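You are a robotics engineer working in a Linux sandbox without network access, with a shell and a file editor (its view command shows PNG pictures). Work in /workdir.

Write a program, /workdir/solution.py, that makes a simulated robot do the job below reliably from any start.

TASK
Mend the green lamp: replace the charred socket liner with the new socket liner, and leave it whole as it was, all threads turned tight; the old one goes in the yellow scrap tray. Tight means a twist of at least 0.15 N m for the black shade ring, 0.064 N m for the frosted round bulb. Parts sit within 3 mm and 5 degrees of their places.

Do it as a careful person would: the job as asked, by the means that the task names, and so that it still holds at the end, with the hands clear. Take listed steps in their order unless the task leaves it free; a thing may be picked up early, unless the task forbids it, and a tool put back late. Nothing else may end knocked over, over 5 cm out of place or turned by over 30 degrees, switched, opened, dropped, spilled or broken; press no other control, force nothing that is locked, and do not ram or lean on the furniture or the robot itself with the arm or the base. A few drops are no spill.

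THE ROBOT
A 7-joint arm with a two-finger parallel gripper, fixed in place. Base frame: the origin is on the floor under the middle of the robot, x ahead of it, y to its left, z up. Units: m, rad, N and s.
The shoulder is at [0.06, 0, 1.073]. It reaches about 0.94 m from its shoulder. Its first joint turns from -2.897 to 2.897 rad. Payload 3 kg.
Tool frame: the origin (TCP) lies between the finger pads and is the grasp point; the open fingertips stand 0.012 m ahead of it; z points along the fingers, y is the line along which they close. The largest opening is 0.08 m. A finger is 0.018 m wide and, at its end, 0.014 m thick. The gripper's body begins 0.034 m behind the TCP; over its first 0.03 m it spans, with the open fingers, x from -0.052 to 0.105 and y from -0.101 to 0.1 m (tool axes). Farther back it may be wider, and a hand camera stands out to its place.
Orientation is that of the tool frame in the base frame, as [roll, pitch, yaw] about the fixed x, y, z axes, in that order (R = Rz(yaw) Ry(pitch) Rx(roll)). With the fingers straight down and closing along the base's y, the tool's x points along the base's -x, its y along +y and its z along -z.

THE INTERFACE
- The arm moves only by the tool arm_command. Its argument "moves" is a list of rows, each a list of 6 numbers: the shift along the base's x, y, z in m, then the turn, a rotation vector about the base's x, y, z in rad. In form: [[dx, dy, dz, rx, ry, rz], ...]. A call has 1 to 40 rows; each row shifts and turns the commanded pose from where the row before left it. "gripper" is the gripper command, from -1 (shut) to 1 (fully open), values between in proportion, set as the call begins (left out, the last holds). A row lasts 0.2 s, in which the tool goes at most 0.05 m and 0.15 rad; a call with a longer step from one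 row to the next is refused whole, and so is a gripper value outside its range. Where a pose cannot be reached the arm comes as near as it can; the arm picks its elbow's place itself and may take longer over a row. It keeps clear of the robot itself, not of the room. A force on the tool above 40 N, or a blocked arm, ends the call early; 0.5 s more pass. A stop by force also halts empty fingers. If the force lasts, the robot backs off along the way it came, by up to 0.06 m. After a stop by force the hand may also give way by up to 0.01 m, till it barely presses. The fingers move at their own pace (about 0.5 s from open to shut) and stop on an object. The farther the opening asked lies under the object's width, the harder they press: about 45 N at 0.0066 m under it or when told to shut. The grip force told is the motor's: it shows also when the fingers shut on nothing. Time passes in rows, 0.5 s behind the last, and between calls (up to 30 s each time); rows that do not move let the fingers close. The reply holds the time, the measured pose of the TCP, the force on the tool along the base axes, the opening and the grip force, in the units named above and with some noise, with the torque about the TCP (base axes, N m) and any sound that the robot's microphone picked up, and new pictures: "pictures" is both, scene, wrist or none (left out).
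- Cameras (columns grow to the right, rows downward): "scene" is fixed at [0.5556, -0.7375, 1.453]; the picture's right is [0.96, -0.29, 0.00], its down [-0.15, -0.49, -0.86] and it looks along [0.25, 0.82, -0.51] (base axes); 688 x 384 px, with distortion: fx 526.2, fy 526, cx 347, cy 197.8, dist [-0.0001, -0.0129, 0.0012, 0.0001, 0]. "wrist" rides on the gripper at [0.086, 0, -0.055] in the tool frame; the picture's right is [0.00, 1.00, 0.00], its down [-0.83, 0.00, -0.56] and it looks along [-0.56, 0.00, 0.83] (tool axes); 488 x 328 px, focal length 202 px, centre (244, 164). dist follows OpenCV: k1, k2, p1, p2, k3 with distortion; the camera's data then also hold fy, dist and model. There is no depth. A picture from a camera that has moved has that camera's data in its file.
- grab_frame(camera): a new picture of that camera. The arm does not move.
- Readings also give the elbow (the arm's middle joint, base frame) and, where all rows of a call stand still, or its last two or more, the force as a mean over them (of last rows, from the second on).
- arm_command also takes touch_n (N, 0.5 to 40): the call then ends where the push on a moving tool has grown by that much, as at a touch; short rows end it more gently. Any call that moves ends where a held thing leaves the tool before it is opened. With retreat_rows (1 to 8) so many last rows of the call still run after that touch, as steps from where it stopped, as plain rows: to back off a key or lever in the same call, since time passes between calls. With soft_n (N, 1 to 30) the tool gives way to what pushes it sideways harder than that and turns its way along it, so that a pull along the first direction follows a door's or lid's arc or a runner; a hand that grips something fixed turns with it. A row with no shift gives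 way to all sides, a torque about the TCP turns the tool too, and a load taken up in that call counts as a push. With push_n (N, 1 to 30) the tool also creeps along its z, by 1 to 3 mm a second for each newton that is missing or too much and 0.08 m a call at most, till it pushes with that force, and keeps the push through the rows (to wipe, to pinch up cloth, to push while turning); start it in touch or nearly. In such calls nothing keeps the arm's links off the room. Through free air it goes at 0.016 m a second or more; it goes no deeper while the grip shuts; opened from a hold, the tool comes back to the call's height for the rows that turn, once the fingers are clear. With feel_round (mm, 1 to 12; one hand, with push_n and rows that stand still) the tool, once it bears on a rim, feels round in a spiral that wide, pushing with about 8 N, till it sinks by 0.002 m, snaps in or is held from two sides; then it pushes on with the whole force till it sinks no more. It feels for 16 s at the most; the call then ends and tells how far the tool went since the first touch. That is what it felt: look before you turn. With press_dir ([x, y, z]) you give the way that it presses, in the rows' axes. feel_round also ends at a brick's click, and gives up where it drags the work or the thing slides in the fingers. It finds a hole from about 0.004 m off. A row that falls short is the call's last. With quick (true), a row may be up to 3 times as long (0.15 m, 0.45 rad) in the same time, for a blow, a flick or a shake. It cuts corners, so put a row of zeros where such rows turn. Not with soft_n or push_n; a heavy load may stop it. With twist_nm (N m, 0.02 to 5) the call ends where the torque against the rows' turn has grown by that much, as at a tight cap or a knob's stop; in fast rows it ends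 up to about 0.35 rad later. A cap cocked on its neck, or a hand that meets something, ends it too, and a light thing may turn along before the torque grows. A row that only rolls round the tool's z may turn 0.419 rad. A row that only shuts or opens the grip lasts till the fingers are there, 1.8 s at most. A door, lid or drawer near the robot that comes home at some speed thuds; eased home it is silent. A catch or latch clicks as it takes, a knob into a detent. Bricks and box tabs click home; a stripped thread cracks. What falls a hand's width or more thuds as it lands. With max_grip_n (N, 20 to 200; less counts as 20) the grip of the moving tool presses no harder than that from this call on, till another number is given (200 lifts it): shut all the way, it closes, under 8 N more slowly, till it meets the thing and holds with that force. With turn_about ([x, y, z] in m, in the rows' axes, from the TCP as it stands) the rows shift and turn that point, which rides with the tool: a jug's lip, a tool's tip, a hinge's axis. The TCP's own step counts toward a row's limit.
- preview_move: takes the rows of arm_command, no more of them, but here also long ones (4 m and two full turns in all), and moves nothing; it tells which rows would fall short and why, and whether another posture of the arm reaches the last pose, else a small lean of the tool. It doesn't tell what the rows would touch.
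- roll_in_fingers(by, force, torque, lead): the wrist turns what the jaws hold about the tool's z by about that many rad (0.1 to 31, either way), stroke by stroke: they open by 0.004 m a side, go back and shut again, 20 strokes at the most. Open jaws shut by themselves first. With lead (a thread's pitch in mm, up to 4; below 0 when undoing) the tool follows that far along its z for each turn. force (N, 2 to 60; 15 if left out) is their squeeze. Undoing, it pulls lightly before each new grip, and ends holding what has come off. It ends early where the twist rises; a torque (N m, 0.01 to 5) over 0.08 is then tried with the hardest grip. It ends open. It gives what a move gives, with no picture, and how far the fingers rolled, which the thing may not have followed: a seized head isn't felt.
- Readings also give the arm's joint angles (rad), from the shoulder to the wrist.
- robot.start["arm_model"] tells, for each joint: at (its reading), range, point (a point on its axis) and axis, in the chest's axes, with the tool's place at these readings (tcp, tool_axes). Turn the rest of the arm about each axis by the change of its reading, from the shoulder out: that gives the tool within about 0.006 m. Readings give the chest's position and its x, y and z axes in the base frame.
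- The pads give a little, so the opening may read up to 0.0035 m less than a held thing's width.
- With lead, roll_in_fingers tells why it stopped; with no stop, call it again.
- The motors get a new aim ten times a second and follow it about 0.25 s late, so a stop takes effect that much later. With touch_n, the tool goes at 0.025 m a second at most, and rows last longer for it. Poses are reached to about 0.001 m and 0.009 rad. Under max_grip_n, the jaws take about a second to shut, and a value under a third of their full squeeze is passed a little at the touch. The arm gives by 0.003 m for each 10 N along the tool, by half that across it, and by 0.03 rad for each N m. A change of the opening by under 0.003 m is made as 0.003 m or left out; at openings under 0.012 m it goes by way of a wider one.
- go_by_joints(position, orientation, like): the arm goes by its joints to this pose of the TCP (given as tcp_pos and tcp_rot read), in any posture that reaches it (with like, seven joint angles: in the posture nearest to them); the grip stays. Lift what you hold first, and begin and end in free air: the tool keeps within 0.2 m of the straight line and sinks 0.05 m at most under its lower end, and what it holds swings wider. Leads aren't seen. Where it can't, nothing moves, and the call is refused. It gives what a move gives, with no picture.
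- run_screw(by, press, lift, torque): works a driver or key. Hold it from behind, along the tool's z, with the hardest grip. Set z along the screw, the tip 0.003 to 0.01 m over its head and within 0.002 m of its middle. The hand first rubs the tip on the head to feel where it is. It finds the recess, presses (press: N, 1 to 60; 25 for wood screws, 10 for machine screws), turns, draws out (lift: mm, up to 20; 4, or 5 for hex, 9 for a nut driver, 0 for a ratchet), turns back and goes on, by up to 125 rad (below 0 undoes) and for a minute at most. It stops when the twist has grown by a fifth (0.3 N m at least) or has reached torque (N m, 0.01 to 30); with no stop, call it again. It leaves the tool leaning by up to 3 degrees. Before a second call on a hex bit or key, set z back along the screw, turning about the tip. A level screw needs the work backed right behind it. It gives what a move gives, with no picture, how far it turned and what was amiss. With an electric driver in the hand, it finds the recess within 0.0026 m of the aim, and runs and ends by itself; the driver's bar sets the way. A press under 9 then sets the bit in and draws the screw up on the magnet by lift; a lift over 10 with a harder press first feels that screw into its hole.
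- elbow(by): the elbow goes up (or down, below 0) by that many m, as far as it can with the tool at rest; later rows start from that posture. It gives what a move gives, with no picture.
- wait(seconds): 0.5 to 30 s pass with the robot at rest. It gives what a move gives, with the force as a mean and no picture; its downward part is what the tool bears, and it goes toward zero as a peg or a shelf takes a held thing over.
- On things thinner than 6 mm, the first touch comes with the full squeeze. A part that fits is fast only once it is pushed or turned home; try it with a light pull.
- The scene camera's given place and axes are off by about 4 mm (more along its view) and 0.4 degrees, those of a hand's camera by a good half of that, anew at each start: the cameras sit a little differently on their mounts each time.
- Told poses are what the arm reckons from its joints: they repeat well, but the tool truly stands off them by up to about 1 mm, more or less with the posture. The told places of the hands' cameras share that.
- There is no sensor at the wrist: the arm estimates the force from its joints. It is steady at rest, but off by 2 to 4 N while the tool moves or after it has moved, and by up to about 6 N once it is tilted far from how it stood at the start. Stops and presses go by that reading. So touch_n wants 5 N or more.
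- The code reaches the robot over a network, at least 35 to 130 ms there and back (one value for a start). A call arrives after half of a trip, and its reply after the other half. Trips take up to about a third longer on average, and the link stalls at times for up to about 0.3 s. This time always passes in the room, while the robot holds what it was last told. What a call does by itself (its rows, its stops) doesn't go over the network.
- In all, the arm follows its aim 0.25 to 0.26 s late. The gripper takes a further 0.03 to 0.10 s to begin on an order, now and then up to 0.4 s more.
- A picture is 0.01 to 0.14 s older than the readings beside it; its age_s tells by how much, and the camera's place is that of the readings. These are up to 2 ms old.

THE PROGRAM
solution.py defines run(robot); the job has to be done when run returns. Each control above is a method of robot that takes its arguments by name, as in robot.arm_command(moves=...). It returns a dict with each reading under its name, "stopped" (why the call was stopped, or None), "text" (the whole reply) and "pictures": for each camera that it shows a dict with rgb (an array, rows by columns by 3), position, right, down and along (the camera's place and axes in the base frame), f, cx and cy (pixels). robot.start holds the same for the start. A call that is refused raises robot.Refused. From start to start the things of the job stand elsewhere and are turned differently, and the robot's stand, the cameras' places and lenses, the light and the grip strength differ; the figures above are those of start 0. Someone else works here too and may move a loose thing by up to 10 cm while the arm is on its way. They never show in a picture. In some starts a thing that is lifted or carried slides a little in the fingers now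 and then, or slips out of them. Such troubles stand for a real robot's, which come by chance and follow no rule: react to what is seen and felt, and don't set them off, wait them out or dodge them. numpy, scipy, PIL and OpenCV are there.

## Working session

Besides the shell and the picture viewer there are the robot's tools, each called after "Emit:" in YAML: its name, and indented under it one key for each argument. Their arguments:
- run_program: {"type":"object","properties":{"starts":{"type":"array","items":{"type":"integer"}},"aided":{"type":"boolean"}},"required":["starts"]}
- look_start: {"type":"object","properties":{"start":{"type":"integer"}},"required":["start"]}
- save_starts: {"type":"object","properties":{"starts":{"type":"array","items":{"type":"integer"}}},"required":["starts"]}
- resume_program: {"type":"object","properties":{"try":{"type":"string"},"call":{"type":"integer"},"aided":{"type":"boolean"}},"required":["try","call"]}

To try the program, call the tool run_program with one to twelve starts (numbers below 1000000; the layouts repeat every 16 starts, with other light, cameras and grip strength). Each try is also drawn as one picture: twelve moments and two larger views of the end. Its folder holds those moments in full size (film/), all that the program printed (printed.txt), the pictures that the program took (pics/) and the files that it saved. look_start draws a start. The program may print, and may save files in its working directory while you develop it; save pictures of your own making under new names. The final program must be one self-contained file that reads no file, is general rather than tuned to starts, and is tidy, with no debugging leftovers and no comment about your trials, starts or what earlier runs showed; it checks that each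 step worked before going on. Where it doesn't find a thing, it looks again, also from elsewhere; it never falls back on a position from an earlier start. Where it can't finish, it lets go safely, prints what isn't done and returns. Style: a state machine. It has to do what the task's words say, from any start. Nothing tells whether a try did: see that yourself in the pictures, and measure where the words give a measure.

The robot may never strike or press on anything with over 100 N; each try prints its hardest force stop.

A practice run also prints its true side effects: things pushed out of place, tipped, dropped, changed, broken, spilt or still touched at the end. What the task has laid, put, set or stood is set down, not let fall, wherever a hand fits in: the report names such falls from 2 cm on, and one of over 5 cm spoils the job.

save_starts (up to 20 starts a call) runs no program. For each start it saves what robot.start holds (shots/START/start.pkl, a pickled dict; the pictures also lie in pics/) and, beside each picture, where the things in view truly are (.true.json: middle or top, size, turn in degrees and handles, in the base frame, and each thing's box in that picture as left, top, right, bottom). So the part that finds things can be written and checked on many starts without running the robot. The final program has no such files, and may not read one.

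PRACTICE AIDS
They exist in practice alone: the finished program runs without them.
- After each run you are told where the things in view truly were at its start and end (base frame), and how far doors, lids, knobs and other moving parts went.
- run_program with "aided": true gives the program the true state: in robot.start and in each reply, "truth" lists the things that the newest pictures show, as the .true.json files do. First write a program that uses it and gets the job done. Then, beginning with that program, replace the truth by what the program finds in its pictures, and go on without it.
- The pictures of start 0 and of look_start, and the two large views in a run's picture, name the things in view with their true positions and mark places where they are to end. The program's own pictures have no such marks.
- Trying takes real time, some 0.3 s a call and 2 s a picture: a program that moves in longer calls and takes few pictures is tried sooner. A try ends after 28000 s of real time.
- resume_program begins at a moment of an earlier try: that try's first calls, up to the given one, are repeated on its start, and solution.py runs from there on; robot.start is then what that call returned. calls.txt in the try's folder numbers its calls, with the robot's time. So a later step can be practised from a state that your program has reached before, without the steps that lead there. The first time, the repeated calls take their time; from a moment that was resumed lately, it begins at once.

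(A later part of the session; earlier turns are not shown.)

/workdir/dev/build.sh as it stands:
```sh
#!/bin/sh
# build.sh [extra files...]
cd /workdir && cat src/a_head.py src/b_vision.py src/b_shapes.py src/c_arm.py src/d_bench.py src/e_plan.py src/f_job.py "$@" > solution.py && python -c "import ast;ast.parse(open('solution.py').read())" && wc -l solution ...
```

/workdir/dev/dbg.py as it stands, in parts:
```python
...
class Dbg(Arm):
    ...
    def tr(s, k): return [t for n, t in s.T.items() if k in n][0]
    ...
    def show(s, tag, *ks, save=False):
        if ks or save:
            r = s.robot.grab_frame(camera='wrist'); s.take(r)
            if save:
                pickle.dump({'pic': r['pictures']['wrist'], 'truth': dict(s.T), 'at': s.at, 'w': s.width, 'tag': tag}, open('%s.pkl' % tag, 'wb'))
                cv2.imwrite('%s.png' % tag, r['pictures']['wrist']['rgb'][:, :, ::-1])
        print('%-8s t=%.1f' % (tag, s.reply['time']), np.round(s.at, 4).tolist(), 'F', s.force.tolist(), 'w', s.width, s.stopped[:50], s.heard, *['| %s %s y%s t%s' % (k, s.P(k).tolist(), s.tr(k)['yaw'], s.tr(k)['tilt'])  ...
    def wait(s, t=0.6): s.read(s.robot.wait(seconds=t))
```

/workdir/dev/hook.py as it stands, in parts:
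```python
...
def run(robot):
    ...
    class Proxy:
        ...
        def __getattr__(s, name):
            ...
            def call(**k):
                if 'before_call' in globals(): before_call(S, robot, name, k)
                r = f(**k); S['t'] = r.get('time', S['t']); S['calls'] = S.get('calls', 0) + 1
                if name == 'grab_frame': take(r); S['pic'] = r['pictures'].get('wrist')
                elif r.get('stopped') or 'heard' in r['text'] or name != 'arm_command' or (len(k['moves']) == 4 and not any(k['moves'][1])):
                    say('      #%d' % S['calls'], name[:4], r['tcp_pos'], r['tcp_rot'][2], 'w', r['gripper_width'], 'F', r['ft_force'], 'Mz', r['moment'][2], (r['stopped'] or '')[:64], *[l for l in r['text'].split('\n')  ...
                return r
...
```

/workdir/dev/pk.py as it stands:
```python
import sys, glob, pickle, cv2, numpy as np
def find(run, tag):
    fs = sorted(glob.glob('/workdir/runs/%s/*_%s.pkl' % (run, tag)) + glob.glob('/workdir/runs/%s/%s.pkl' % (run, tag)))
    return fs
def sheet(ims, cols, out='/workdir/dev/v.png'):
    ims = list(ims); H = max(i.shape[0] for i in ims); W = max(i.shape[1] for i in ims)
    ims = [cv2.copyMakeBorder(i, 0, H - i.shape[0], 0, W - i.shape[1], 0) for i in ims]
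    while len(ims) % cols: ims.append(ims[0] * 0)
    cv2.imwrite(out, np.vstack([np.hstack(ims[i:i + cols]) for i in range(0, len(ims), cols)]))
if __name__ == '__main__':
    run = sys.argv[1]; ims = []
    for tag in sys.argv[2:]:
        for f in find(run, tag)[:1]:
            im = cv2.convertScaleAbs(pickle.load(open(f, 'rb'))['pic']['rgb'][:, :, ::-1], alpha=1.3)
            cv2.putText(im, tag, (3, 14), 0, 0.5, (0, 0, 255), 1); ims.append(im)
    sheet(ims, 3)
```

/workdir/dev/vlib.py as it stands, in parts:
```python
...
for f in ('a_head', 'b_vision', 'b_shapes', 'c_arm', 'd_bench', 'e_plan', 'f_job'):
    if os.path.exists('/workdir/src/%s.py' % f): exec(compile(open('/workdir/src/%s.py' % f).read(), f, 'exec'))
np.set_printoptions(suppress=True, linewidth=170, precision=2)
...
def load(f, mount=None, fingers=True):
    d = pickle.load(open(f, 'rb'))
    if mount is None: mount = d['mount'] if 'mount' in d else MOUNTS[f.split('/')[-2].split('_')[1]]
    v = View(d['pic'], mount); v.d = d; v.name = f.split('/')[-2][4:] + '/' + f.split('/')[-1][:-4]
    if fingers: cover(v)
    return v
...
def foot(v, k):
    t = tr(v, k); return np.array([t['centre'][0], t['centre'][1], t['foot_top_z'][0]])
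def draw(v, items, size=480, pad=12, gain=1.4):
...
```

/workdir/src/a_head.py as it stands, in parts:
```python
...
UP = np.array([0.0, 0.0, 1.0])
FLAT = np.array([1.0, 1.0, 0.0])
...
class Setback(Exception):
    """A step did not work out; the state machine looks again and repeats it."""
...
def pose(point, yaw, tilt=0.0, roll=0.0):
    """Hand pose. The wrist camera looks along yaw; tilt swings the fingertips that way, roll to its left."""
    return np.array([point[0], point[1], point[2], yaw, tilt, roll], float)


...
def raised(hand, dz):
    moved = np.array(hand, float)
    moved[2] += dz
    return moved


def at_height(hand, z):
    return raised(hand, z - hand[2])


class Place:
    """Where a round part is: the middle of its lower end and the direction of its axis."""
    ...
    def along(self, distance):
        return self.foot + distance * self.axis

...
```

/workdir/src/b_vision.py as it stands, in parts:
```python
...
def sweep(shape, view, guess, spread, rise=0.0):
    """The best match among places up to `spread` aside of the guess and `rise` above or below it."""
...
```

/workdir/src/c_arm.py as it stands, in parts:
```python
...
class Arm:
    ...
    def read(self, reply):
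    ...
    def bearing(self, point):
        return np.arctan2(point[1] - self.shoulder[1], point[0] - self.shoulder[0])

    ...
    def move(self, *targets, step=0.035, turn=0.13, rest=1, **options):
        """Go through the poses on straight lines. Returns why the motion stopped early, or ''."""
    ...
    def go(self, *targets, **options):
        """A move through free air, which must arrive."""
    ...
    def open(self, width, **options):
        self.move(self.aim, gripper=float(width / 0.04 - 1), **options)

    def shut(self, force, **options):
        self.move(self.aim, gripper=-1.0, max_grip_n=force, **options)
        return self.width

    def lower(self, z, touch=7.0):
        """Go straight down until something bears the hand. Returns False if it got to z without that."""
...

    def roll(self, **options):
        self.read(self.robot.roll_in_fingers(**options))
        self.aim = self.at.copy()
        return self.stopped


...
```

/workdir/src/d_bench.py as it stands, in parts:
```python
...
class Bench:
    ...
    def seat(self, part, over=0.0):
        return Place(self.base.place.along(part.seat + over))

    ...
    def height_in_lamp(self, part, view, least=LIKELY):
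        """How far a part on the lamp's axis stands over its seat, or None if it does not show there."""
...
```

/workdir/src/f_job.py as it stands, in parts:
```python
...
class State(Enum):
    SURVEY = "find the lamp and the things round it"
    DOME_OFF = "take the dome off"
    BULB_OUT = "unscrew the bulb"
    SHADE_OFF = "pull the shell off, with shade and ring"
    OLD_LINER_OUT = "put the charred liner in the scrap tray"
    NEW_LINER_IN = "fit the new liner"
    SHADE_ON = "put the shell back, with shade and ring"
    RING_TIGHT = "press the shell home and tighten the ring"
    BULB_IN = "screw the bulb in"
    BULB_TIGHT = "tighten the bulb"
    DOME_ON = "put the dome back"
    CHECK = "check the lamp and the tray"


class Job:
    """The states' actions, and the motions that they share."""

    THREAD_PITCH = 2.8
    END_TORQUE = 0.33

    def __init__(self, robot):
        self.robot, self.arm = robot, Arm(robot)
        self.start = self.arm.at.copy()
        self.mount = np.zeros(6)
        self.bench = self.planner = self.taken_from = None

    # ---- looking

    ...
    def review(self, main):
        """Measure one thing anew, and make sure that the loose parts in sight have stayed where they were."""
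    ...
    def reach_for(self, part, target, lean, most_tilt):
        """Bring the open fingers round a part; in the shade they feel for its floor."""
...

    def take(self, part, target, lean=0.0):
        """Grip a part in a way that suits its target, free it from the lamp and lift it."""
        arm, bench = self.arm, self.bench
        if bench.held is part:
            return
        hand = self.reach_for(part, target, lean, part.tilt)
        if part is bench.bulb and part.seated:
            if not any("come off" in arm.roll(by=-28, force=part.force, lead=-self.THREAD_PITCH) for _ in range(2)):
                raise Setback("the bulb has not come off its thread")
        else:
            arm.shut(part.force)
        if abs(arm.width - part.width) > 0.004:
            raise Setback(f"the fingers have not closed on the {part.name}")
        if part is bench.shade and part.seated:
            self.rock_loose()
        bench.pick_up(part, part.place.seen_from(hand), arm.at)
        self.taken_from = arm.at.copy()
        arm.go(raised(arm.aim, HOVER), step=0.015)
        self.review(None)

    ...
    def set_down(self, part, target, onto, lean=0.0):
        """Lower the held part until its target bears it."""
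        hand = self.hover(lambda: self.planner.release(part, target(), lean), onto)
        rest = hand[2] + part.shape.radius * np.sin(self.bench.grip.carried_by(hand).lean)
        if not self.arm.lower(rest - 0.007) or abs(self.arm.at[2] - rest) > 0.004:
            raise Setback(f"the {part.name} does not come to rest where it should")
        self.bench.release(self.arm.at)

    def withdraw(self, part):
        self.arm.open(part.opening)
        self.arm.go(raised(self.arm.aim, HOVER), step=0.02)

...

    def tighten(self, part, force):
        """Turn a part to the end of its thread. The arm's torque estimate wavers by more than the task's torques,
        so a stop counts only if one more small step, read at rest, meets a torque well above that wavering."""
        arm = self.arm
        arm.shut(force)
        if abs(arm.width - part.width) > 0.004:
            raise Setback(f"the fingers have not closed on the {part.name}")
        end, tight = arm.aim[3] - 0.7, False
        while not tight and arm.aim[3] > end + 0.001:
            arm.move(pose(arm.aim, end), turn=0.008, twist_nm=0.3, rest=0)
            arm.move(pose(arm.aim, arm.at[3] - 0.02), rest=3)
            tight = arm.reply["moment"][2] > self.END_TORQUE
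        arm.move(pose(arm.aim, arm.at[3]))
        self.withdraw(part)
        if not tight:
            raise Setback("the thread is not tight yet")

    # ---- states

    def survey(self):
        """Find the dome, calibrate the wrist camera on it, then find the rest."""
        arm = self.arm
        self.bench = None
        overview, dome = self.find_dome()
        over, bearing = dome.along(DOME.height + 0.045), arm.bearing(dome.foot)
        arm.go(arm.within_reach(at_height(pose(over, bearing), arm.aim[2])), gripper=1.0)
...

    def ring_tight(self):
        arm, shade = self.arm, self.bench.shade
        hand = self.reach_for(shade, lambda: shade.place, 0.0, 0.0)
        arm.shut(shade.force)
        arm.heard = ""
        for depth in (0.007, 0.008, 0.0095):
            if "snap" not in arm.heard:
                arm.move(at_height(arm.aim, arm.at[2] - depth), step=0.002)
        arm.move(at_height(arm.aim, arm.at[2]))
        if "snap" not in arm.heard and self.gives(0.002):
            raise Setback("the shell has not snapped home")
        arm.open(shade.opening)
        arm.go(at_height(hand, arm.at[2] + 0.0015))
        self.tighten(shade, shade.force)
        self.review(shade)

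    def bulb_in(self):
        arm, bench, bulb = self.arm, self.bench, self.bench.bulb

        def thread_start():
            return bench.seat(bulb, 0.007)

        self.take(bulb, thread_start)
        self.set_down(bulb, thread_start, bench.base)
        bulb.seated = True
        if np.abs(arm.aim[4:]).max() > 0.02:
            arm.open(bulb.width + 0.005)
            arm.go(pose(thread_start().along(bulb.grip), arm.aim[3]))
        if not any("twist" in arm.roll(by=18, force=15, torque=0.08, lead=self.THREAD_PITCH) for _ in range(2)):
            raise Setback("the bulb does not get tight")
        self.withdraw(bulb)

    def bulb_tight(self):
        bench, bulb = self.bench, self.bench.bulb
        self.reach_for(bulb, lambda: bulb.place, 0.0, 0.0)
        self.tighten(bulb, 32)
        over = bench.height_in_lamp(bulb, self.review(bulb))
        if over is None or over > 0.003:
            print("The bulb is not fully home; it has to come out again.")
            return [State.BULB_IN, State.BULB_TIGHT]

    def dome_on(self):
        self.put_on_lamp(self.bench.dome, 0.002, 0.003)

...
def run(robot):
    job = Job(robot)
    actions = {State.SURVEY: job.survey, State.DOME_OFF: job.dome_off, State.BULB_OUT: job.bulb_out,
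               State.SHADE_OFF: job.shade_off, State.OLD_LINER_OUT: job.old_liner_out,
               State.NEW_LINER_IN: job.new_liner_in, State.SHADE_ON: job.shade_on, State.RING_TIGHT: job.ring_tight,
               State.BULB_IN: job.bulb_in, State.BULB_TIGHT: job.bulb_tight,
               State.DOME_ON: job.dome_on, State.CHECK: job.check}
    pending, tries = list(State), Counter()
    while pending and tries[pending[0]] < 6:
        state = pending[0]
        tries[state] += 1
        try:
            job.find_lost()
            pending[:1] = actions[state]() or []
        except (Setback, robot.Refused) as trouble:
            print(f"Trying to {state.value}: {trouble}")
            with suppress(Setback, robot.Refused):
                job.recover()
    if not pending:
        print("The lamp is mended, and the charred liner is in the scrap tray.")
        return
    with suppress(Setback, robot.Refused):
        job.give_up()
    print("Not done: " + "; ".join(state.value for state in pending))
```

```bash
cd /workdir && python - <<'E'
def sub(path, old, new, count=1):
    s = open(path).read(); assert s.count(old) >= 1, (path, old); open(path, 'w').write(s.replace(old, new, count))
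def between(path, a, b, new):
    s = open(path).read(); i = s.index(a); j = s.index(b, i); open(path, 'w').write(s[:i] + new + s[j:])
J = 'src/f_job.py'; A = 'src/c_arm.py'
sub(J, '''    BULB_IN = "screw the bulb in"
    BULB_TIGHT = "tighten the bulb"
''', '''    BULB_IN = "screw the bulb in tight"
''')
sub(J, '''    END_TORQUE = 0.33
''', '''    RING_TORQUE, BULB_TORQUE = 0.22, 0.08
''')
sub(J, "arm.roll(by=-28, force=part.force, lead=-self.THREAD_PITCH) for _ in range(2))", "arm.roll(by=-20, force=part.force, lead=-self.THREAD_PITCH) for _ in range(2))")
between(J, '    def tighten(self', '    # ---- states', '')
between(J, '    def ring_tight(self', '    def dome_on', '''    def ring_tight(self):
        """A shell that is not home would turn with the ring, so the ring's torque proves both."""
        arm, shade = self.arm, self.bench.shade
        hand = self.reach_for(shade, lambda: shade.place, 0.0, 0.0)
        self.close_on(shade)
        arm.press(30)
        arm.open(shade.opening)
        arm.go(at_height(hand, arm.at[2] + 0.005))
        if "twist" not in arm.roll(by=0.8, force=25, torque=self.RING_TORQUE):
            raise Setback("the ring does not get tight")
        self.withdraw(shade)
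        self.review(shade)

    def bulb_in(self):
        arm, bench, bulb = self.arm, self.bench, self.bench.bulb

        def thread_start():
            return bench.seat(bulb, 0.007)

        if bulb.seated:
            self.reach_for(bulb, lambda: bulb.place, 0.0, 0.0)
        else:
            self.take(bulb, thread_start)
            self.set_down(bulb, thread_start, bench.base)
            bulb.seated = True
        if np.abs(arm.aim[4:]).max() > 0.02:
            arm.open(bulb.width + 0.005)
            arm.go(pose(thread_start().along(bulb.grip), arm.aim[3]))
        if not any("twist" in arm.roll(by=20, force=15, torque=self.BULB_TORQUE, lead=self.THREAD_PITCH)
                   for _ in range(2)):
            raise Setback("the bulb does not get tight")
        arm.go(pose(bench.base.place.foot * FLAT + arm.at[2] * UP, arm.bearing(arm.at) + 0.8))
        self.close_on(bulb)
        if not arm.turn_to_stop(0.5):
            raise Setback("the bulb is not at the end of its thread")
        self.withdraw(bulb)
        over = bench.height_in_lamp(bulb, self.review(bulb))
        if over is None or over > 0.003:
            print("The bulb has jammed before it was home; it has to come out again.")
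            return [State.BULB_OUT, State.BULB_IN]

''')
sub(J, '''State.BULB_IN: job.bulb_in, State.BULB_TIGHT: job.bulb_tight,
               State.DOME_ON''', '''State.BULB_IN: job.bulb_in, State.DOME_ON''')
sub(J, '''        else:
            arm.shut(part.force)
        if abs(arm.width - part.width) > 0.004:
            raise Setback(f"the fingers have not closed on the {part.name}")
''', '''        else:
            self.close_on(part)
''')
sub(J, '''    def take(self, part''', '''    def close_on(self, part):
        if abs(self.arm.shut(part.force) - part.width) > 0.004:
            raise Setback(f"the fingers have not closed on the {part.name}")

    def take(self, part''')
sub(A, '''    def roll(self''', '''    def press(self, force):
        """Push down in small steps until something snaps home or that force is reached, then ease off."""
        self.heard, unloaded = "", self.force[2]
        for _ in range(20):
            if self.move(raised(self.aim, -0.0015), rest=2) or "snap" in self.heard or self.force[2] - unloaded > force:
                break
        self.move(at_height(self.aim, self.at[2]))

    def turn_to_stop(self, most):
        """Turn clockwise in small steps until the torque at rest stands well out of its estimate's wavering."""
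        for _ in range(int(most / 0.02)):
            self.move(pose(self.aim, self.aim[3] - 0.02), rest=2)
            if self.reply["moment"][2] > 0.36:
                self.move(pose(self.aim, self.at[3]))
                return True
        return False

    def roll(self''')
sub('dev/hook.py', "(len(k['moves']) == 4 and not any(k['moves'][1]))", "(len(k['moves']) == 3 and not any(k['moves'][1]))")
E
dev/build.sh dev/hook.py
```

```text
1261 solution.py
```

Emit:
run_program:
  starts: [44,35,40]
  aided: true

```text
start 44: the program ran to its end; ended at 460 s after 187 calls; force stops 0; side effects: none; picture: runs/038_start44/film.png
truly, at the start (base frame, m): new socket liner middle [0.559, 0.532, 0.768], turned -71.0 degrees; green enamel shade middle [0.743, 0.403, 0.831], turned -45.0 degrees; opal lamp dome middle [0.743, 0.403, 0.886], turned -45.0 degrees; yellow scrap tray top [0.89, 0.242, 0.755], turned 45.0 degrees
truly, at the end (base frame, m): green enamel shade middle [0.743, 0.403, 0.831], turned -58.0 degrees; opal lamp dome middle [0.743, 0.403, 0.886], turned -45.0 degrees; charred socket liner middle [0.893, 0.243, 0.772], turned -45.0 degrees; yellow scrap tray top [0.89, 0.242, 0.755], turned 45.0 degrees; green lamp base middle [0.743, 0.403, 0.795], turned -46.0 degrees; yellow scrap tray middle [0.89, 0.242, 0.762], turned -45.0 degrees; brown lamp plug middle [0.887, 0.388, 0.758], turned 45.0 degrees; lamp repair board middle [0.789, 0.463, 0.754], turned -45.0 degrees; brown lamp cord middle [0.933, 0.371, 0.754]
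The lamp is mended, and the charred liner is in the scrap tray.
t=460 calls 187 pics 42

start 35: the program ran to its end; ended at 299 s after 110 calls; force stops 0; side effects: none; picture: runs/038_start35/film.png
truly, at the start (base frame, m): new socket liner middle [0.507, 0.429, 0.768], turned -43.0 degrees; green enamel shade middle [0.53, 0.332, 0.831], turned -45.0 degrees; opal lamp dome middle [0.53, 0.332, 0.886], turned -45.0 degrees; yellow scrap tray top [0.677, 0.171, 0.755], turned 45.0 degrees
truly, at the end (base frame, m): new socket liner middle [0.507, 0.429, 0.768], turned -43.0 degrees; green enamel shade middle [0.53, 0.332, 0.831], turned -45.0 degrees; opal lamp dome middle [0.477, 0.548, 0.798], turned -45.0 degrees; brass socket shell middle [0.53, 0.332, 0.825], turned -45.0 degrees; black shade ring middle [0.53, 0.332, 0.827], turned -45.0 degrees; frosted round bulb middle [0.53, 0.332, 0.868], turned -84.0 degrees; yellow scrap tray top [0.677, 0.171, 0.755], turned 45.0 degrees; green lamp base middle [0.53, 0.332, 0.795], turned -45.0 degrees; lamp repair board middle [0.576, 0.392, 0.754], turned -45.0 degrees; brown lamp plug middle [0.675, 0.318, 0.758], turned 45.0 degrees; brown lamp cord middle [0.72, 0.301, 0.754]; yellow scrap tray middle [0.677, 0.171, 0.762], turned -45.0 degrees
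t=160 Trying to unscrew the bulb: things keep moving
t=183 Trying to unscrew the bulb: things keep moving
t=211 Trying to unscrew the bulb: things keep moving
t=235 Trying to unscrew the bulb: the bulb does not come to rest where it should
t=254 Trying to unscrew the bulb: things keep moving
t=280 Trying to unscrew the bulb: things keep moving
Not done: unscrew the bulb; pull the shell off, with shade and ring; put the charred liner in the scrap tray; fit the new liner; put the shell back, with shade and ring; press the shell home and tighten the ring; screw the bulb in tight; put the dome back; check the lamp and the tray
t=299 calls 110 pics 36

start 40: the program ran to its end; ended at 443 s after 186 calls; force stops 0; side effects: none; picture: runs/038_start40/film.png
truly, at the start (base frame, m): new socket liner middle [0.442, 0.359, 0.757], turned -72.0 degrees; green enamel shade middle [0.601, 0.332, 0.831], turned -45.0 degrees; opal lamp dome middle [0.601, 0.332, 0.886], turned -45.0 degrees; yellow scrap tray top [0.748, 0.171, 0.755], turned 45.0 degrees
truly, at the end (base frame, m): green enamel shade middle [0.601, 0.332, 0.831], turned -49.0 degrees; opal lamp dome middle [0.602, 0.333, 0.886], turned -45.0 degrees; charred socket liner middle [0.749, 0.171, 0.772], turned -44.0 degrees; yellow scrap tray top [0.748, 0.171, 0.755], turned 45.0 degrees; green lamp base middle [0.601, 0.332, 0.795], turned -49.0 degrees; yellow scrap tray middle [0.748, 0.171, 0.762], turned -45.0 degrees; brown lamp plug middle [0.746, 0.318, 0.758], turned 45.0 degrees; lamp repair board middle [0.647, 0.392, 0.754], turned -45.0 degrees; brown lamp cord middle [0.792, 0.299, 0.754]
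The lamp is mended, and the charred liner is in the scrap tray.
t=443 calls 186 pics 42
```

```bash
cd /workdir && sed -n '/BULB_OUT/,$p' runs/038_start35/log.txt | cut -c1-200 | head -70; for s in 44 40; do echo == $s; sed -n '/RING_TIGHT/,/DOME_ON/p' runs/038_start$s/log.txt | cut -c1-170; done
```

```text
   53 BULB_OUT #32
   57   look 12 #34 [0.529, 0.334, 0.93, 2.098, -0.0, -0.004] w 0.0614
   57     review bulb | err base [-0.8, 1.2, -0.7] bulb [-0.8, 1.2, -0.7]
   57       match bulb 0.89 [ 0.7 -0.8 -2.9] lean 0.000
  128       #37 roll [0.5292, 0.3332, 0.8849] 1.407 w 0.0646 F [-0.8, -1.7, -0.3] Mz 0.31  fingers rolled: -15.01
  146       #38 roll [0.5298, 0.3327, 0.8913] 1.41 w 0.0428 F [0.3, -0.8, -1.1] Mz -0.16 it has come off its thread and is still held fingers rolled: -3.142
  148   look 13 #40 [0.53, 0.333, 0.946, 4.552, 0.001, -0.004] w 0.0426 grip [-0.8  0.3 57.6] [ 0.006  0.002 -1.   ]
  148     review None | err base [-0.8, 1.2, -0.7] bulb [-1.1, -0.8, -2.1] tilt 1
  153   look 14 #42 [0.593, 0.234, 0.863, 2.103, 0.004, -0.002] w 0.0426 grip [-0.2 -0.6 56.1] [ 0.017  0.001 -1.   ]
  153       match bulb block 0.96 [-2.2  2.6 -2.3] lean 0.000
  153     review bulb block | err base [-0.8, 1.2, -0.7] bulb [-1.2, 2.0, -0.7] tilt 1
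  156   look 15 #44 [0.591, 0.237, 0.861, 1.833, 0.006, -0.002] w 0.0426 grip [-0.8 -0.1 55.9] [ 0.023 -0.001 -1.   ]
  156     review bulb block | err base [-0.8, 1.2, -0.7] bulb [-1.5, 1.9, -0.9] tilt 1
  158   look 16 #46 [0.593, 0.237, 0.862, 2.486, -0.0, -0.004] w 0.0426 grip [-0.5 -0.1 55.5] [ 0.025 -0.007 -1.   ]
  158     review bulb block | err base [-0.8, 1.2, -0.7] bulb [-1.3, 1.7, -0.0]
  160   look 17 #48 [0.59, 0.237, 0.861, 3.009, -0.021, -0.004] w 0.0426 grip [-1.4  0.1 56.9] [ 0.026 -0.007 -1.   ]
  160     review bulb block | err base [-0.8, 1.2, -0.7] bulb [-1.6, 1.0, -0.9] tilt 1
  160   SETBACK things keep moving
  163       #49 wait [0.5896, 0.2369, 0.8611] -0.133 w 0.0426 F [0.4, -1.5, -0.1] Mz 0.05 
  164 BULB_OUT #50
  172   look 18 #53 [0.59, 0.236, 0.861, -0.531, -0.026, 0.002] w 0.0426 grip [-1.   0.2 56.4] [ 0.027 -0.    -1.   ]
  172       match bulb block 0.98 [ 6.8 -2.7  0.3] lean 0.001
  172     review bulb block | err base [-0.8, 1.2, -0.7] bulb [-0.6, 1.3, -1.0] tilt 1
  178   look 19 #55 [0.595, 0.233, 0.862, 2.216, -0.028, 0.004] w 0.0426 grip [-0.8 -0.2 55.3] [ 0.026 -0.    -1.   ]
  178       match bulb block 0.97 [-6.4  6.  -1.1] lean 0.001
  178     review bulb block | err base [-0.8, 1.2, -0.7] bulb [-1.2, 1.3, 0.2] tilt 1
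  180   look 20 #57 [0.589, 0.239, 0.861, 2.61, -0.026, 0.004] w 0.0426 grip [-0.6  0.  56. ] [ 0.026 -0.004 -1.   ]
  180     review bulb block | err base [-0.8, 1.2, -0.7] bulb [-0.9, 1.1, -0.3] tilt 1
  183   look 21 #59 [0.589, 0.238, 0.861, 1.96, -0.026, 0.0] w 0.0426 grip [-0.7 -0.1 55.8] [ 0.027 -0.002 -1.   ]
  183       match bulb block 0.97 [2.2 1.6 0.1] lean 0.002
  183     review bulb block | err base [-0.8, 1.2, -0.7] bulb [-0.5, 1.4, 0.2] tilt 1
  183   SETBACK things keep moving
  185       #60 wait [0.5892, 0.2381, 0.861] -1.18 w 0.0426 F [-0.9, -1.0, 0.5] Mz -0.16 
  187 BULB_OUT #61
  192   look 22 #63 [0.591, 0.238, 0.861, -0.398, -0.028, 0.002] w 0.0426 grip [-0.9  0.4 56.2] [ 0.027 -0.002 -1.   ]
  192       match bulb block 0.98 [ 4.5 -5.7  0.7] lean 0.002
  192     review bulb block | err base [-0.8, 1.2, -0.7] bulb [-0.9, 0.8, -0.1] tilt 1
  199   look 23 #65 [0.595, 0.234, 0.861, 2.224, -0.025, 0.002] w 0.0426 grip [-0.5 -0.2 55.5] [ 0.027 -0.002 -1.   ]
  199       match bulb block 0.97 [-5.9  5.2 -0.4] lean 0.002
  199     review bulb block | err base [-0.8, 1.2, -0.7] bulb [-0.7, 1.5, -0.2] tilt 1
  205   look 24 #67 [0.591, 0.238, 0.861, -0.395, -0.026, 0.006] w 0.0426 grip [-0.6 -0.1 56.1] [ 0.025 -0.    -1.   ]
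  205       match bulb block 0.97 [ 6.2 -5.4  0.5] lean 0.002
  205     review bulb block | err base [-0.8, 1.2, -0.7] bulb [-1.1, 0.6, -0.7] tilt 1
  211   look 25 #69 [0.595, 0.234, 0.862, 2.217, -0.024, -0.001] w 0.0426 grip [-0.3 -0.1 55.6] [ 0.026 -0.002 -1.   ]
  211       match bulb block 0.97 [-6.1  5.3 -0.3] lean 0.002
  211     review bulb block | err base [-0.8, 1.2, -0.7] bulb [-0.6, 1.4, 0.1] tilt 1
  211   SETBACK things keep moving
  213       #70 wait [0.5947, 0.2341, 0.8617] -0.925 w 0.0426 F [-1.7, -0.4, 0.2] Mz 0.11 
  215 BULB_OUT #71
  220   look 26 #73 [0.59, 0.238, 0.862, -0.391, -0.025, 0.002] w 0.0426 grip [-0.7  0.6 56.1] [ 0.024 -0.001 -1.   ]
  220       match bulb block 0.98 [ 5.4 -4.8  1.3] lean 0.002
  220     review bulb block | err base [-0.8, 1.2, -0.7] bulb [-0.9, 1.2, -0.6] tilt 1
  226   look 27 #75 [0.595, 0.234, 0.862, 2.224, -0.0, 0.002] w 0.0426 grip [-0.9 -0.1 56.3] [ 0.028 -0.001 -1.   ]
  226       match bulb block 0.97 [-5.7  5.2 -1.5] lean 0.002
  226     review bulb block | err base [-0.8, 1.2, -0.7] bulb [-1.7, 2.4, -0.6]
  229   look 28 #77 [0.588, 0.24, 0.862, 2.623, -0.03, -0.002] w 0.0426 grip [-0.8  0.1 55.8] [ 0.029 -0.005 -1.   ]
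  229     review bulb block | err base [-0.8, 1.2, -0.7] bulb [-1.1, 1.2, 0.6] tilt 1
  234       #80 arm_ [0.588, 0.238, 0.8246] -0.527 w 0.0426 F [-0.7, -1.6, 0.9] Mz 0.12 stopped in row 9: the force on the tool changed by as much as wa
  235       #81 arm_ [0.5881, 0.2378, 0.8244] -0.527 w 0.0426 F [0.1, -2.5, -0.5] Mz 0.04 stopped in row 2: the force on the tool changed by as much as wa
  235   SETBACK the bulb does not come to rest where it should
  236       #82 wait [0.5881, 0.2378, 0.8244] -0.527 w 0.0426 F [-0.3, -2.0, -0.5] Mz 0.05 
  238 BULB_OUT #83
  239   look 29 #85 [0.587, 0.238, 0.861, 2.624, -0.026, 0.004] w 0.0426 grip [-0.5  0.2 56. ] [ 0.028 -0.005 -1.   ]
  239     review bulb block | err base [-0.8, 1.2, -0.7] bulb [-1.5, 0.6, -0.1] tilt 1
  246   look 30 #87 [0.59, 0.236, 0.861, -0.517, -0.026, 0.004] w 0.0426 grip [-1.  -0.  56.3] [ 0.029  0.001 -1.   ]
  246       match bulb block 0.98 [ 7.3 -4.3  0.4] lean 0.002
  246     review bulb block | err base [-0.8, 1.2, -0.7] bulb [-0.9, 1.3, -1.0] tilt 1
  252   look 31 #89 [0.597, 0.233, 0.861, 2.222, -0.026, 0.007] w 0.0426 grip [-0.4 -0.2 55.6] [ 0.026 -0.001 -1.   ]
  252       match bulb block 0.98 [-6.5  6.1 -0.6] lean 0.002
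  252     review bulb block | err base [-0.8, 1.2, -0.7] bulb [-0.8, 1.2, 0.5] tilt 1
== 44
  272 RING_TIGHT #117
  274   look 32 #119 [0.743, 0.402, 0.889, 0.651, 0.002, 0.002] w 0.0596
  274     review shade | err base [0.4, -0.3, 0.4] shade [0.4, -0.3, -0.6]
  278       #121 arm_ [0.744, 0.4019, 0.835] -2.491 w 0.0596 F [-1.7, 0.2, 0.3] Mz 0.02 stopped in row 13: the force on the tool changed by as much as w
  280       #122 arm_ [0.7442, 0.4021, 0.8349] -2.491 w 0.0596 F [-1.9, -0.2, -0.6] Mz 0.02 stopped in row 2: the force on the tool changed by as much as wa
  283       #125 arm_ [0.7434, 0.4026, 0.8352] -2.491 w 0.0485 F [-1.9, -2.2, 0.8] Mz -0.03 
  284       #126 arm_ [0.7435, 0.4026, 0.8351] -2.491 w 0.0485 F [-2.8, -2.6, 4.1] Mz -0.02 
  286       #127 arm_ [0.7436, 0.4028, 0.8351] -2.491 w 0.0485 F [-3.4, -2.9, 5.8] Mz -0.03 
  287       #128 arm_ [0.7436, 0.4027, 0.835] -2.489 w 0.0485 F [-3.6, -2.1, 8.2] Mz -0.03 
  288       #129 arm_ [0.7436, 0.4028, 0.835] -2.489 w 0.0485 F [-4.2, -2.5, 9.9] Mz -0.02 
  289       #130 arm_ [0.7437, 0.4028, 0.835] -2.489 w 0.0485 F [-5.4, -3.0, 11.8] Mz -0.04 
  290       #131 arm_ [0.7438, 0.4029, 0.8349] -2.489 w 0.0485 F [-6.3, -3.5, 14.6] Mz -0.03 
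  291       #132 arm_ [0.7439, 0.403, 0.8349] -2.489 w 0.0485 F [-7.3, -4.0, 16.2] Mz -0.04 
  292       #133 arm_ [0.7435, 0.4028, 0.8341] -2.491 w 0.0485 F [-12.8, -5.7, 19.2] Mz -0.01  heard: snap
  321       #137 roll [0.7431, 0.4025, 0.8423] -2.758 w 0.08 F [-2.4, -0.9, 0.3] Mz 0.09 the twist at the wrist rose to the torque asked for fingers rolled: 0.035
  323   look 33 #140 [0.743, 0.402, 0.898, 0.384, 0.001, 0.001] w 0.0601
  323     review shade | err base [0.2, -0.3, 0.4] shade [0.2, -0.3, 0.4]
  323 BULB_IN #140
  328   look 34 #142 [0.804, 0.304, 0.86, 2.096, -0.003, -0.041] w 0.063
  328     review bulb | err base [0.2, -0.3, 0.4] bulb [0.5, -0.3, 0.5]
  335   look 35 #147 [0.805, 0.305, 0.86, 2.095, -0.003, -0.041] w 0.0428 grip [-1.   2.  53.7] [ 0.012 -0.037 -0.999]
  335     review None | err base [0.2, -0.3, 0.4] bulb [0.8, 0.7, -0.1]
  339   look 36 #149 [0.744, 0.403, 0.939, 3.662, -0.0, -0.04] w 0.0428 grip [-0.9  0.9 53.1] [ 0.011 -0.036 -0.999]
  339     review lamp | err base [-0.1, -0.0, 0.4] bulb [-0.4, -0.7, 1.0]
  344       #151 arm_ [0.7433, 0.4025, 0.8843] 0.52 w 0.0428 F [-2.3, -1.8, 2.6] Mz 0.05 stopped in row 13: the force on the tool changed by as much as w
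  345       #152 arm_ [0.7434, 0.4026, 0.8843] 0.52 w 0.0428 F [-2.5, -2.1, 2.4] Mz 0.06 stopped in row 2: the force on the tool changed by as much as wa
  418       #155 roll [0.7436, 0.4025, 0.877] -1.501 w 0.0651 F [-2.1, -3.5, 0.9] Mz 0.07 the twist at the wrist rose to the torque asked for fingers rolled: 15.289
  423       #158 arm_ [0.7435, 0.403, 0.8772] -1.82 w 0.0437 F [1.3, -0.8, 1.7] Mz 0.16 
  424       #159 arm_ [0.7435, 0.403, 0.8772] -1.843 w 0.0437 F [1.9, -2.1, 0.6] Mz 0.08 
  425       #160 arm_ [0.7435, 0.403, 0.8772] -1.862 w 0.0437 F [1.2, -1.3, 0.7] Mz 0.12 
  426       #161 arm_ [0.7435, 0.403, 0.8772] -1.881 w 0.0437 F [-2.2, -1.8, 0.6] Mz 0.09 
  427       #162 arm_ [0.7435, 0.403, 0.8772] -1.906 w 0.0437 F [-3.2, -2.8, -0.9] Mz 0.03 
  428       #163 arm_ [0.7435, 0.4029, 0.8772] -1.923 w 0.0437 F [-3.4, -1.6, -1.2] Mz 0.08 
  430       #164 arm_ [0.7435, 0.4029, 0.8772] -1.943 w 0.0437 F [-4.2, -1.5, -1.0] Mz 0.09 
  431       #165 arm_ [0.7435, 0.4029, 0.8772] -1.953 w 0.0437 F [-4.3, -0.9, -0.2] Mz 0.35 
  432       #166 arm_ [0.7434, 0.4027, 0.8772] -1.976 w 0.0437 F [-1.3, -0.6, 0.5] Mz 0.37 
  435   look 37 #170 [0.743, 0.403, 0.932, 1.166, -0.0, -0.0] w 0.0615
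  435     review bulb | err base [0.1, -0.6, 0.4] bulb [-0.8, -0.5, 8.2]
  435       match bulb 0.89 [ 0.1 -0.2 -3.7] lean 0.000
  435 DOME_ON #170
== 40
  276 RING_TIGHT #118
  278   look 32 #120 [0.599, 0.332, 0.888, 0.653, -0.0, -0.004] w 0.0602
  278     review shade | err base [-0.8, 0.4, -1.4] shade [-0.8, 0.4, -2.4]
  283       #122 arm_ [0.5992, 0.333, 0.8337] -2.489 w 0.06 F [-0.3, 0.0, 1.6] Mz 0.07 stopped in row 13: the force on the tool changed by as much as w
  284       #123 arm_ [0.5994, 0.3331, 0.8336] -2.489 w 0.06 F [-0.2, -0.2, 1.3] Mz 0.09 stopped in row 2: the force on the tool changed by as much as wa
  288       #127 arm_ [0.6009, 0.333, 0.8352] -2.489 w 0.0485 F [-2.1, 0.4, 2.4] Mz 0.22 
  290       #128 arm_ [0.6011, 0.3332, 0.8351] -2.489 w 0.0485 F [-3.0, -0.5, 6.1] Mz 0.23 
  291       #129 arm_ [0.6014, 0.3334, 0.8351] -2.489 w 0.0485 F [-3.6, -0.7, 8.1] Mz 0.22 
  292       #130 arm_ [0.6013, 0.3334, 0.835] -2.489 w 0.0485 F [-2.5, 0.3, 11.2] Mz 0.2 
  293       #131 arm_ [0.6014, 0.3335, 0.8351] -2.489 w 0.0485 F [-4.8, 0.1, 13.6] Mz 0.21 
  294       #132 arm_ [0.6015, 0.3337, 0.8348] -2.489 w 0.0485 F [-4.0, -0.7, 16.4] Mz 0.21 
  296       #133 arm_ [0.6012, 0.3335, 0.8333] -2.49 w 0.0482 F [-3.3, -2.0, 15.7] Mz -0.01  heard: snap
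  311       #137 roll [0.6005, 0.3328, 0.8395] -2.679 w 0.0727 F [-0.7, -0.8, -1.9] Mz -0.13 the twist at the wrist rose to the torque asked for fingers rolled: 0.175
  314   look 33 #140 [0.601, 0.332, 0.894, 0.463, 0.002, 0.004] w 0.0598
  314     review shade | err base [-0.4, 0.7, -1.4] shade [-0.4, 0.7, -1.4]
  314 BULB_IN #140
  318   look 34 #142 [0.664, 0.234, 0.858, 2.1, -0.0, -0.002] w 0.0626
  318     review bulb | err base [-0.4, 0.7, -1.4] bulb [-0.9, 0.2, -1.0]
  326   look 35 #147 [0.664, 0.234, 0.858, 2.099, -0.0, -0.002] w 0.0427 grip [-1.   0.3 53.2] [ 0.009  0.01  -1.   ]
  326     review None | err base [-0.4, 0.7, -1.4] bulb [-1.3, 0.8, -1.2]
  330   look 36 #149 [0.602, 0.333, 0.937, 3.666, 0.001, -0.0] w 0.0427 grip [-0.7  0.1 52.9] [ 0.005  0.009 -1.   ]
  330     review lamp | err base [-0.3, 1.2, -1.4] bulb [-1.1, 0.6, -1.0]
  335       #151 arm_ [0.6008, 0.3332, 0.882] 0.522 w 0.0427 F [-0.7, -1.4, 0.8] Mz 0.13 stopped in row 13: the force on the tool changed by as much as w
  336       #152 arm_ [0.6009, 0.3332, 0.882] 0.522 w 0.0427 F [-0.6, -1.5, 0.2] Mz 0.09 stopped in row 2: the force on the tool changed by as much as wa
  398       #153 roll [0.6006, 0.3326, 0.8748] -1.56 w 0.0655 F [0.4, 0.0, -1.1] Mz -0.07 the twist at the wrist rose to the torque asked for fingers rolled: 15.359
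  402       #156 arm_ [0.6008, 0.3336, 0.875] -1.805 w 0.0439 F [-0.7, 0.9, 0.2] Mz 0.1 
  403       #157 arm_ [0.6008, 0.3336, 0.875] -1.824 w 0.0439 F [-1.8, 0.5, 1.1] Mz 0.03 
  404       #158 arm_ [0.6009, 0.3336, 0.8749] -1.846 w 0.0439 F [-2.5, -0.2, 1.4] Mz 0.15 
  406       #159 arm_ [0.6009, 0.3336, 0.8749] -1.864 w 0.0439 F [-2.7, -0.7, 0.6] Mz 0.15 
  407       #160 arm_ [0.6009, 0.3336, 0.8749] -1.889 w 0.0439 F [-1.0, -0.3, 1.0] Mz 0.11 
  408       #161 arm_ [0.6009, 0.3336, 0.8749] -1.904 w 0.0439 F [-0.5, -0.9, 0.0] Mz 0.08 
  409       #162 arm_ [0.601, 0.3336, 0.8749] -1.927 w 0.0439 F [-1.4, -2.2, 0.2] Mz 0.14 
  410       #163 arm_ [0.601, 0.3336, 0.8749] -1.946 w 0.0439 F [-1.4, -0.8, 0.2] Mz 0.11 
  412       #164 arm_ [0.601, 0.3336, 0.8749] -1.967 w 0.0439 F [-0.5, -1.4, -0.1] Mz 0.12 
  413       #165 arm_ [0.601, 0.3336, 0.8749] -1.969 w 0.0437 F [-1.0, -1.2, -0.7] Mz 0.53 
  416   look 37 #169 [0.6, 0.333, 0.93, 1.173, 0.002, -0.006] w 0.0619
  416     review bulb | err base [-0.3, 0.1, -1.4] bulb [-0.7, -0.2, 6.1]
  416       match bulb 0.91 [-0.3 -0.2 -3.3] lean 0.000
  416 DOME_ON #169
```

```bash
cd /workdir && cat > dev/v16.py <<'E'
from vlib import *
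ims = []
for run, ns in (('038_start35', (14, 18, 23, 28)), ('038_start44', (14,)), ('038_start40', (14,)), ('030_start20', (14,)), ('030_start19', (14,))):
    for n in ns:
        v = load(glob.glob('/workdir/runs/%s/%02d_*.pkl' % (run, n))[0])
        L = foot(v, 'base'); true = Place(L + 0.115 * U - 0.025 * V)
        p, s = fit(HOLE, v, sweep(HOLE, v, true, 0.012)[0], 0.005, 0.01)
        print(v.name, 'err', (p.foot - true.foot) * 1000, s, 'cam', (v.position - true.foot) * 1000)
        ims.append(draw(v, [(HOLE, p), (BLOCK, true)], 330, 6, 1.8))
sheet(ims, 4)
E
python dev/v16.py; grep -m1 mount runs/038_start35/log.txt
```

```text
start35/14_bulb_out err [-2.09  3.82 -3.69] 0.96355546 cam [ 42.46 -73.17 167.49]
start35/18_bulb_out err [ 0.26  1.11 -3.63] 0.9782863 cam [-75.61  46.56 168.09]
start35/23_bulb_out err [-2.84  4.09 -4.64] 0.96718043 cam [ 51.3  -66.3  167.69]
start35/28_bulb_out err [-3.79  3.48 -4.91] 0.9833131 cam [ 66.34 -35.99 169.28]
start44/14_bulb_out err [-1.18  0.82 -1.39] 0.97803026 cam [ 38.52 -74.8  161.36]
start40/14_bulb_out err [-1.21  1.59 -1.9 ] 0.97769177 cam [ 43.89 -70.11 161.75]
start20/14_bulb_out err [-2.01  3.27 -4.03] 0.97428775 cam [ 38.57 -74.74 164.36]
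start19/14_bulb_out err [-5.92  3.56 -0.08] 0.37039655 cam [-50.06 184.19 243.53]
   18   mount [ 1.4  1.  -0.9  0.7 -0.1  1.1] lamp [0.5294 0.3329 0.7503] | scrap tray [ 0.218 -0.01   0.75 ] | bulb block [ 0.114 -0.024  0.748] | new liner [-0.086  0.051  0.75 ]
```

View /workdir/dev/v.png

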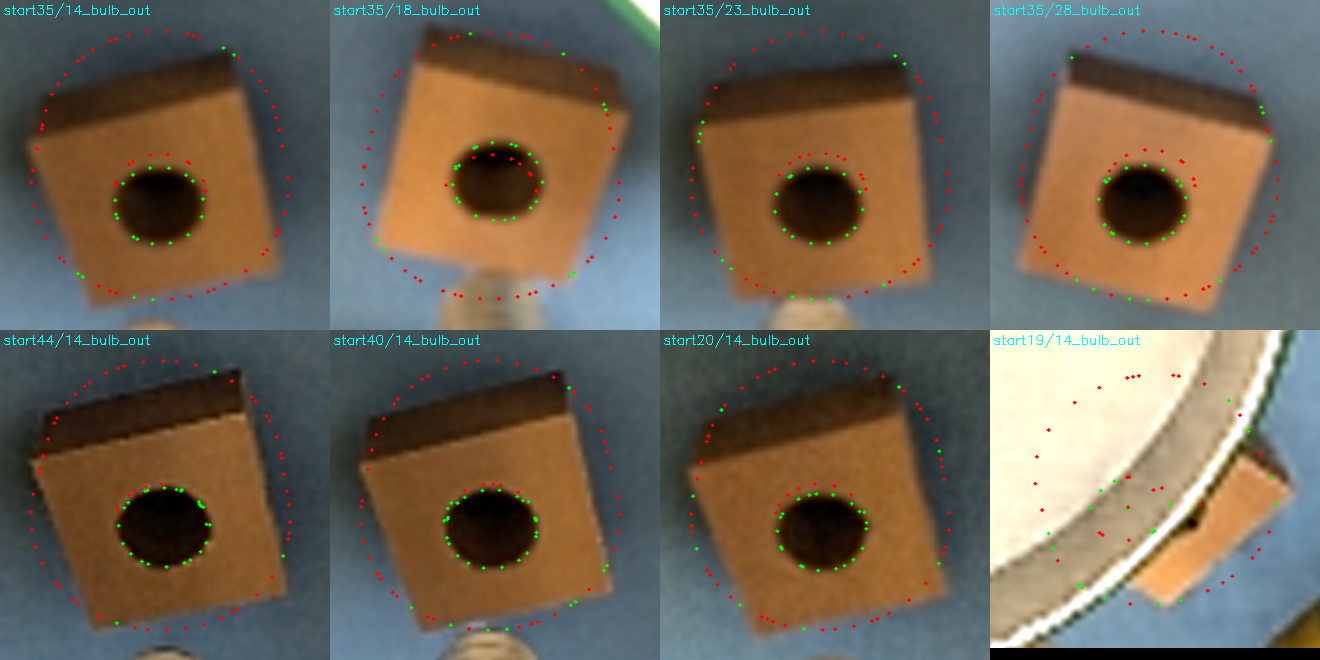

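```bash
cd /workdir && cat > dev/ed.py <<'E'
def sub(path, old, new, count=1):
    path = '/workdir/' + path; s = open(path).read(); assert s.count(old) >= 1, (path, old); open(path, 'w').write(s.replace(old, new, count))
def between(path, a, b, new):
    path = '/workdir/' + path; s = open(path).read(); i = s.index(a); j = s.index(b, i); open(path, 'w').write(s[:i] + new + s[j:])
H, V, S, A, B, P, J = ('src/%s.py' % n for n in ('a_head', 'b_vision', 'b_shapes', 'c_arm', 'd_bench', 'e_plan', 'f_job'))
E
cat > dev/drops.py <<'E'
# drop a gripped part again and again with the true state; stop when it does not land where it was
def run(robot):
    a = Dbg(robot); a.wait(); h = a.aim.copy(); rng = np.random.default_rng(SEED)
    a.show('start', KEY); P0 = a.P(KEY); w = a.width
    for k in range(10):
        dz = rng.uniform(0.02, 0.055); off = rng.normal(0, 0.0005, 2)
        a.move(raised(h, dz) + np.r_[off, 0, 0, 0, 0], step=0.015, rest=0)
        a.move(raised(h, dz + 0.02), step=0.015, gripper=(w + 0.01) / 0.04 - 1); a.move(raised(h, 0.09)); a.wait(2.0)
        a.show('drop%d' % k, KEY, save=True); t = a.tr(KEY); print('    dz %.3f off' % dz, np.round(off * 1000, 1), 'moved', np.round((a.P(KEY) - P0) * 1000), 'tilt', t['tilt'])
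        d = a.P(KEY) - P0
        if abs(t['tilt']) > 8 or abs(d[2]) > 0.004: break
        P0 = a.P(KEY); h[:3] += d; a.go(raised(h, 0.06)); a.lower(h[2]); a.shut(FORCE)
E
grep -E "^ +[0-9]+ [A-Z_]+ #|look .*grip" runs/038_start40/log.txt | cut -c1-100
```

```text
    0 SURVEY #0
   20 DOME_OFF #17
   40   look 09 #24 [0.6, 0.331, 0.979, 0.526, 0.002, -0.0] w 0.0223 grip [-0.6  0.1 87.1] [-0.006  
   45   look 10 #26 [0.498, 0.468, 0.892, 0.526, 0.003, 0.002] w 0.0223 grip [-0.2  0.1 87.2] [-0.00
   55 BULB_OUT #32
  149   look 13 #41 [0.6, 0.334, 0.946, 4.376, 0.007, 0.011] w 0.0427 grip [-0.4  0.4 56.3] [ 0.005 
  155   look 14 #43 [0.666, 0.233, 0.861, 2.103, -0.002, 0.001] w 0.0427 grip [-0.8  0.9 56.6] [ 0.0
  165 SHADE_OFF #50
  182   look 17 #61 [0.601, 0.333, 0.893, 0.789, -0.004, 0.004] w 0.0492 grip [ 0.6  0.3 30.2] [-0.0
  186   look 18 #63 [0.647, 0.476, 0.834, 0.788, -0.001, 0.004] w 0.0492 grip [ 0.4 -0.3 30.7] [-0.0
  196 OLD_LINER_OUT #69
  208   look 21 #76 [0.601, 0.332, 0.881, 0.133, -0.0, -0.002] w 0.0283 grip [-0.4  0.2 21.9] [-0.00
  212   look 22 #78 [0.749, 0.171, 0.83, 0.133, -0.0, -0.002] w 0.0283 grip [-0.2  0.3 21.5] [-0.001
  221 NEW_LINER_IN #84
  234   look 25 #91 [0.441, 0.358, 0.816, 0.917, 0.002, -0.004] w 0.0281 grip [-1.3  0.  22.5] [-0.0
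  237   look 26 #93 [0.6, 0.33, 0.881, 0.919, 0.002, 0.002] w 0.0281 grip [-1.1  0.1 22.9] [-0.007  
  248 SHADE_ON #101
  262   look 29 #110 [0.645, 0.476, 0.835, 0.788, -0.0, -0.004] w 0.0492 grip [-0.2  0.4 29.6] [-0. 
  266   look 30 #112 [0.599, 0.332, 0.888, 0.789, -0.0, -0.006] w 0.0492 grip [-0.4  0.3 29.7] [-0.0
  276 RING_TIGHT #118
  314 BULB_IN #140
  326   look 35 #147 [0.664, 0.234, 0.858, 2.099, -0.0, -0.002] w 0.0427 grip [-1.   0.3 53.2] [ 0.0
  330   look 36 #149 [0.602, 0.333, 0.937, 3.666, 0.001, -0.0] w 0.0427 grip [-0.7  0.1 52.9] [ 0.00
  416 DOME_ON #169
  427   look 39 #176 [0.498, 0.468, 0.892, 0.913, -0.0, 0.0] w 0.0228 grip [ 0.5 -0.7 86.2] [-0.004 
  431   look 40 #178 [0.601, 0.333, 0.978, 0.913, -0.0, -0.002] w 0.0228 grip [ 0.5 -0.1 86.4] [-0.0
  440 CHECK #184
```

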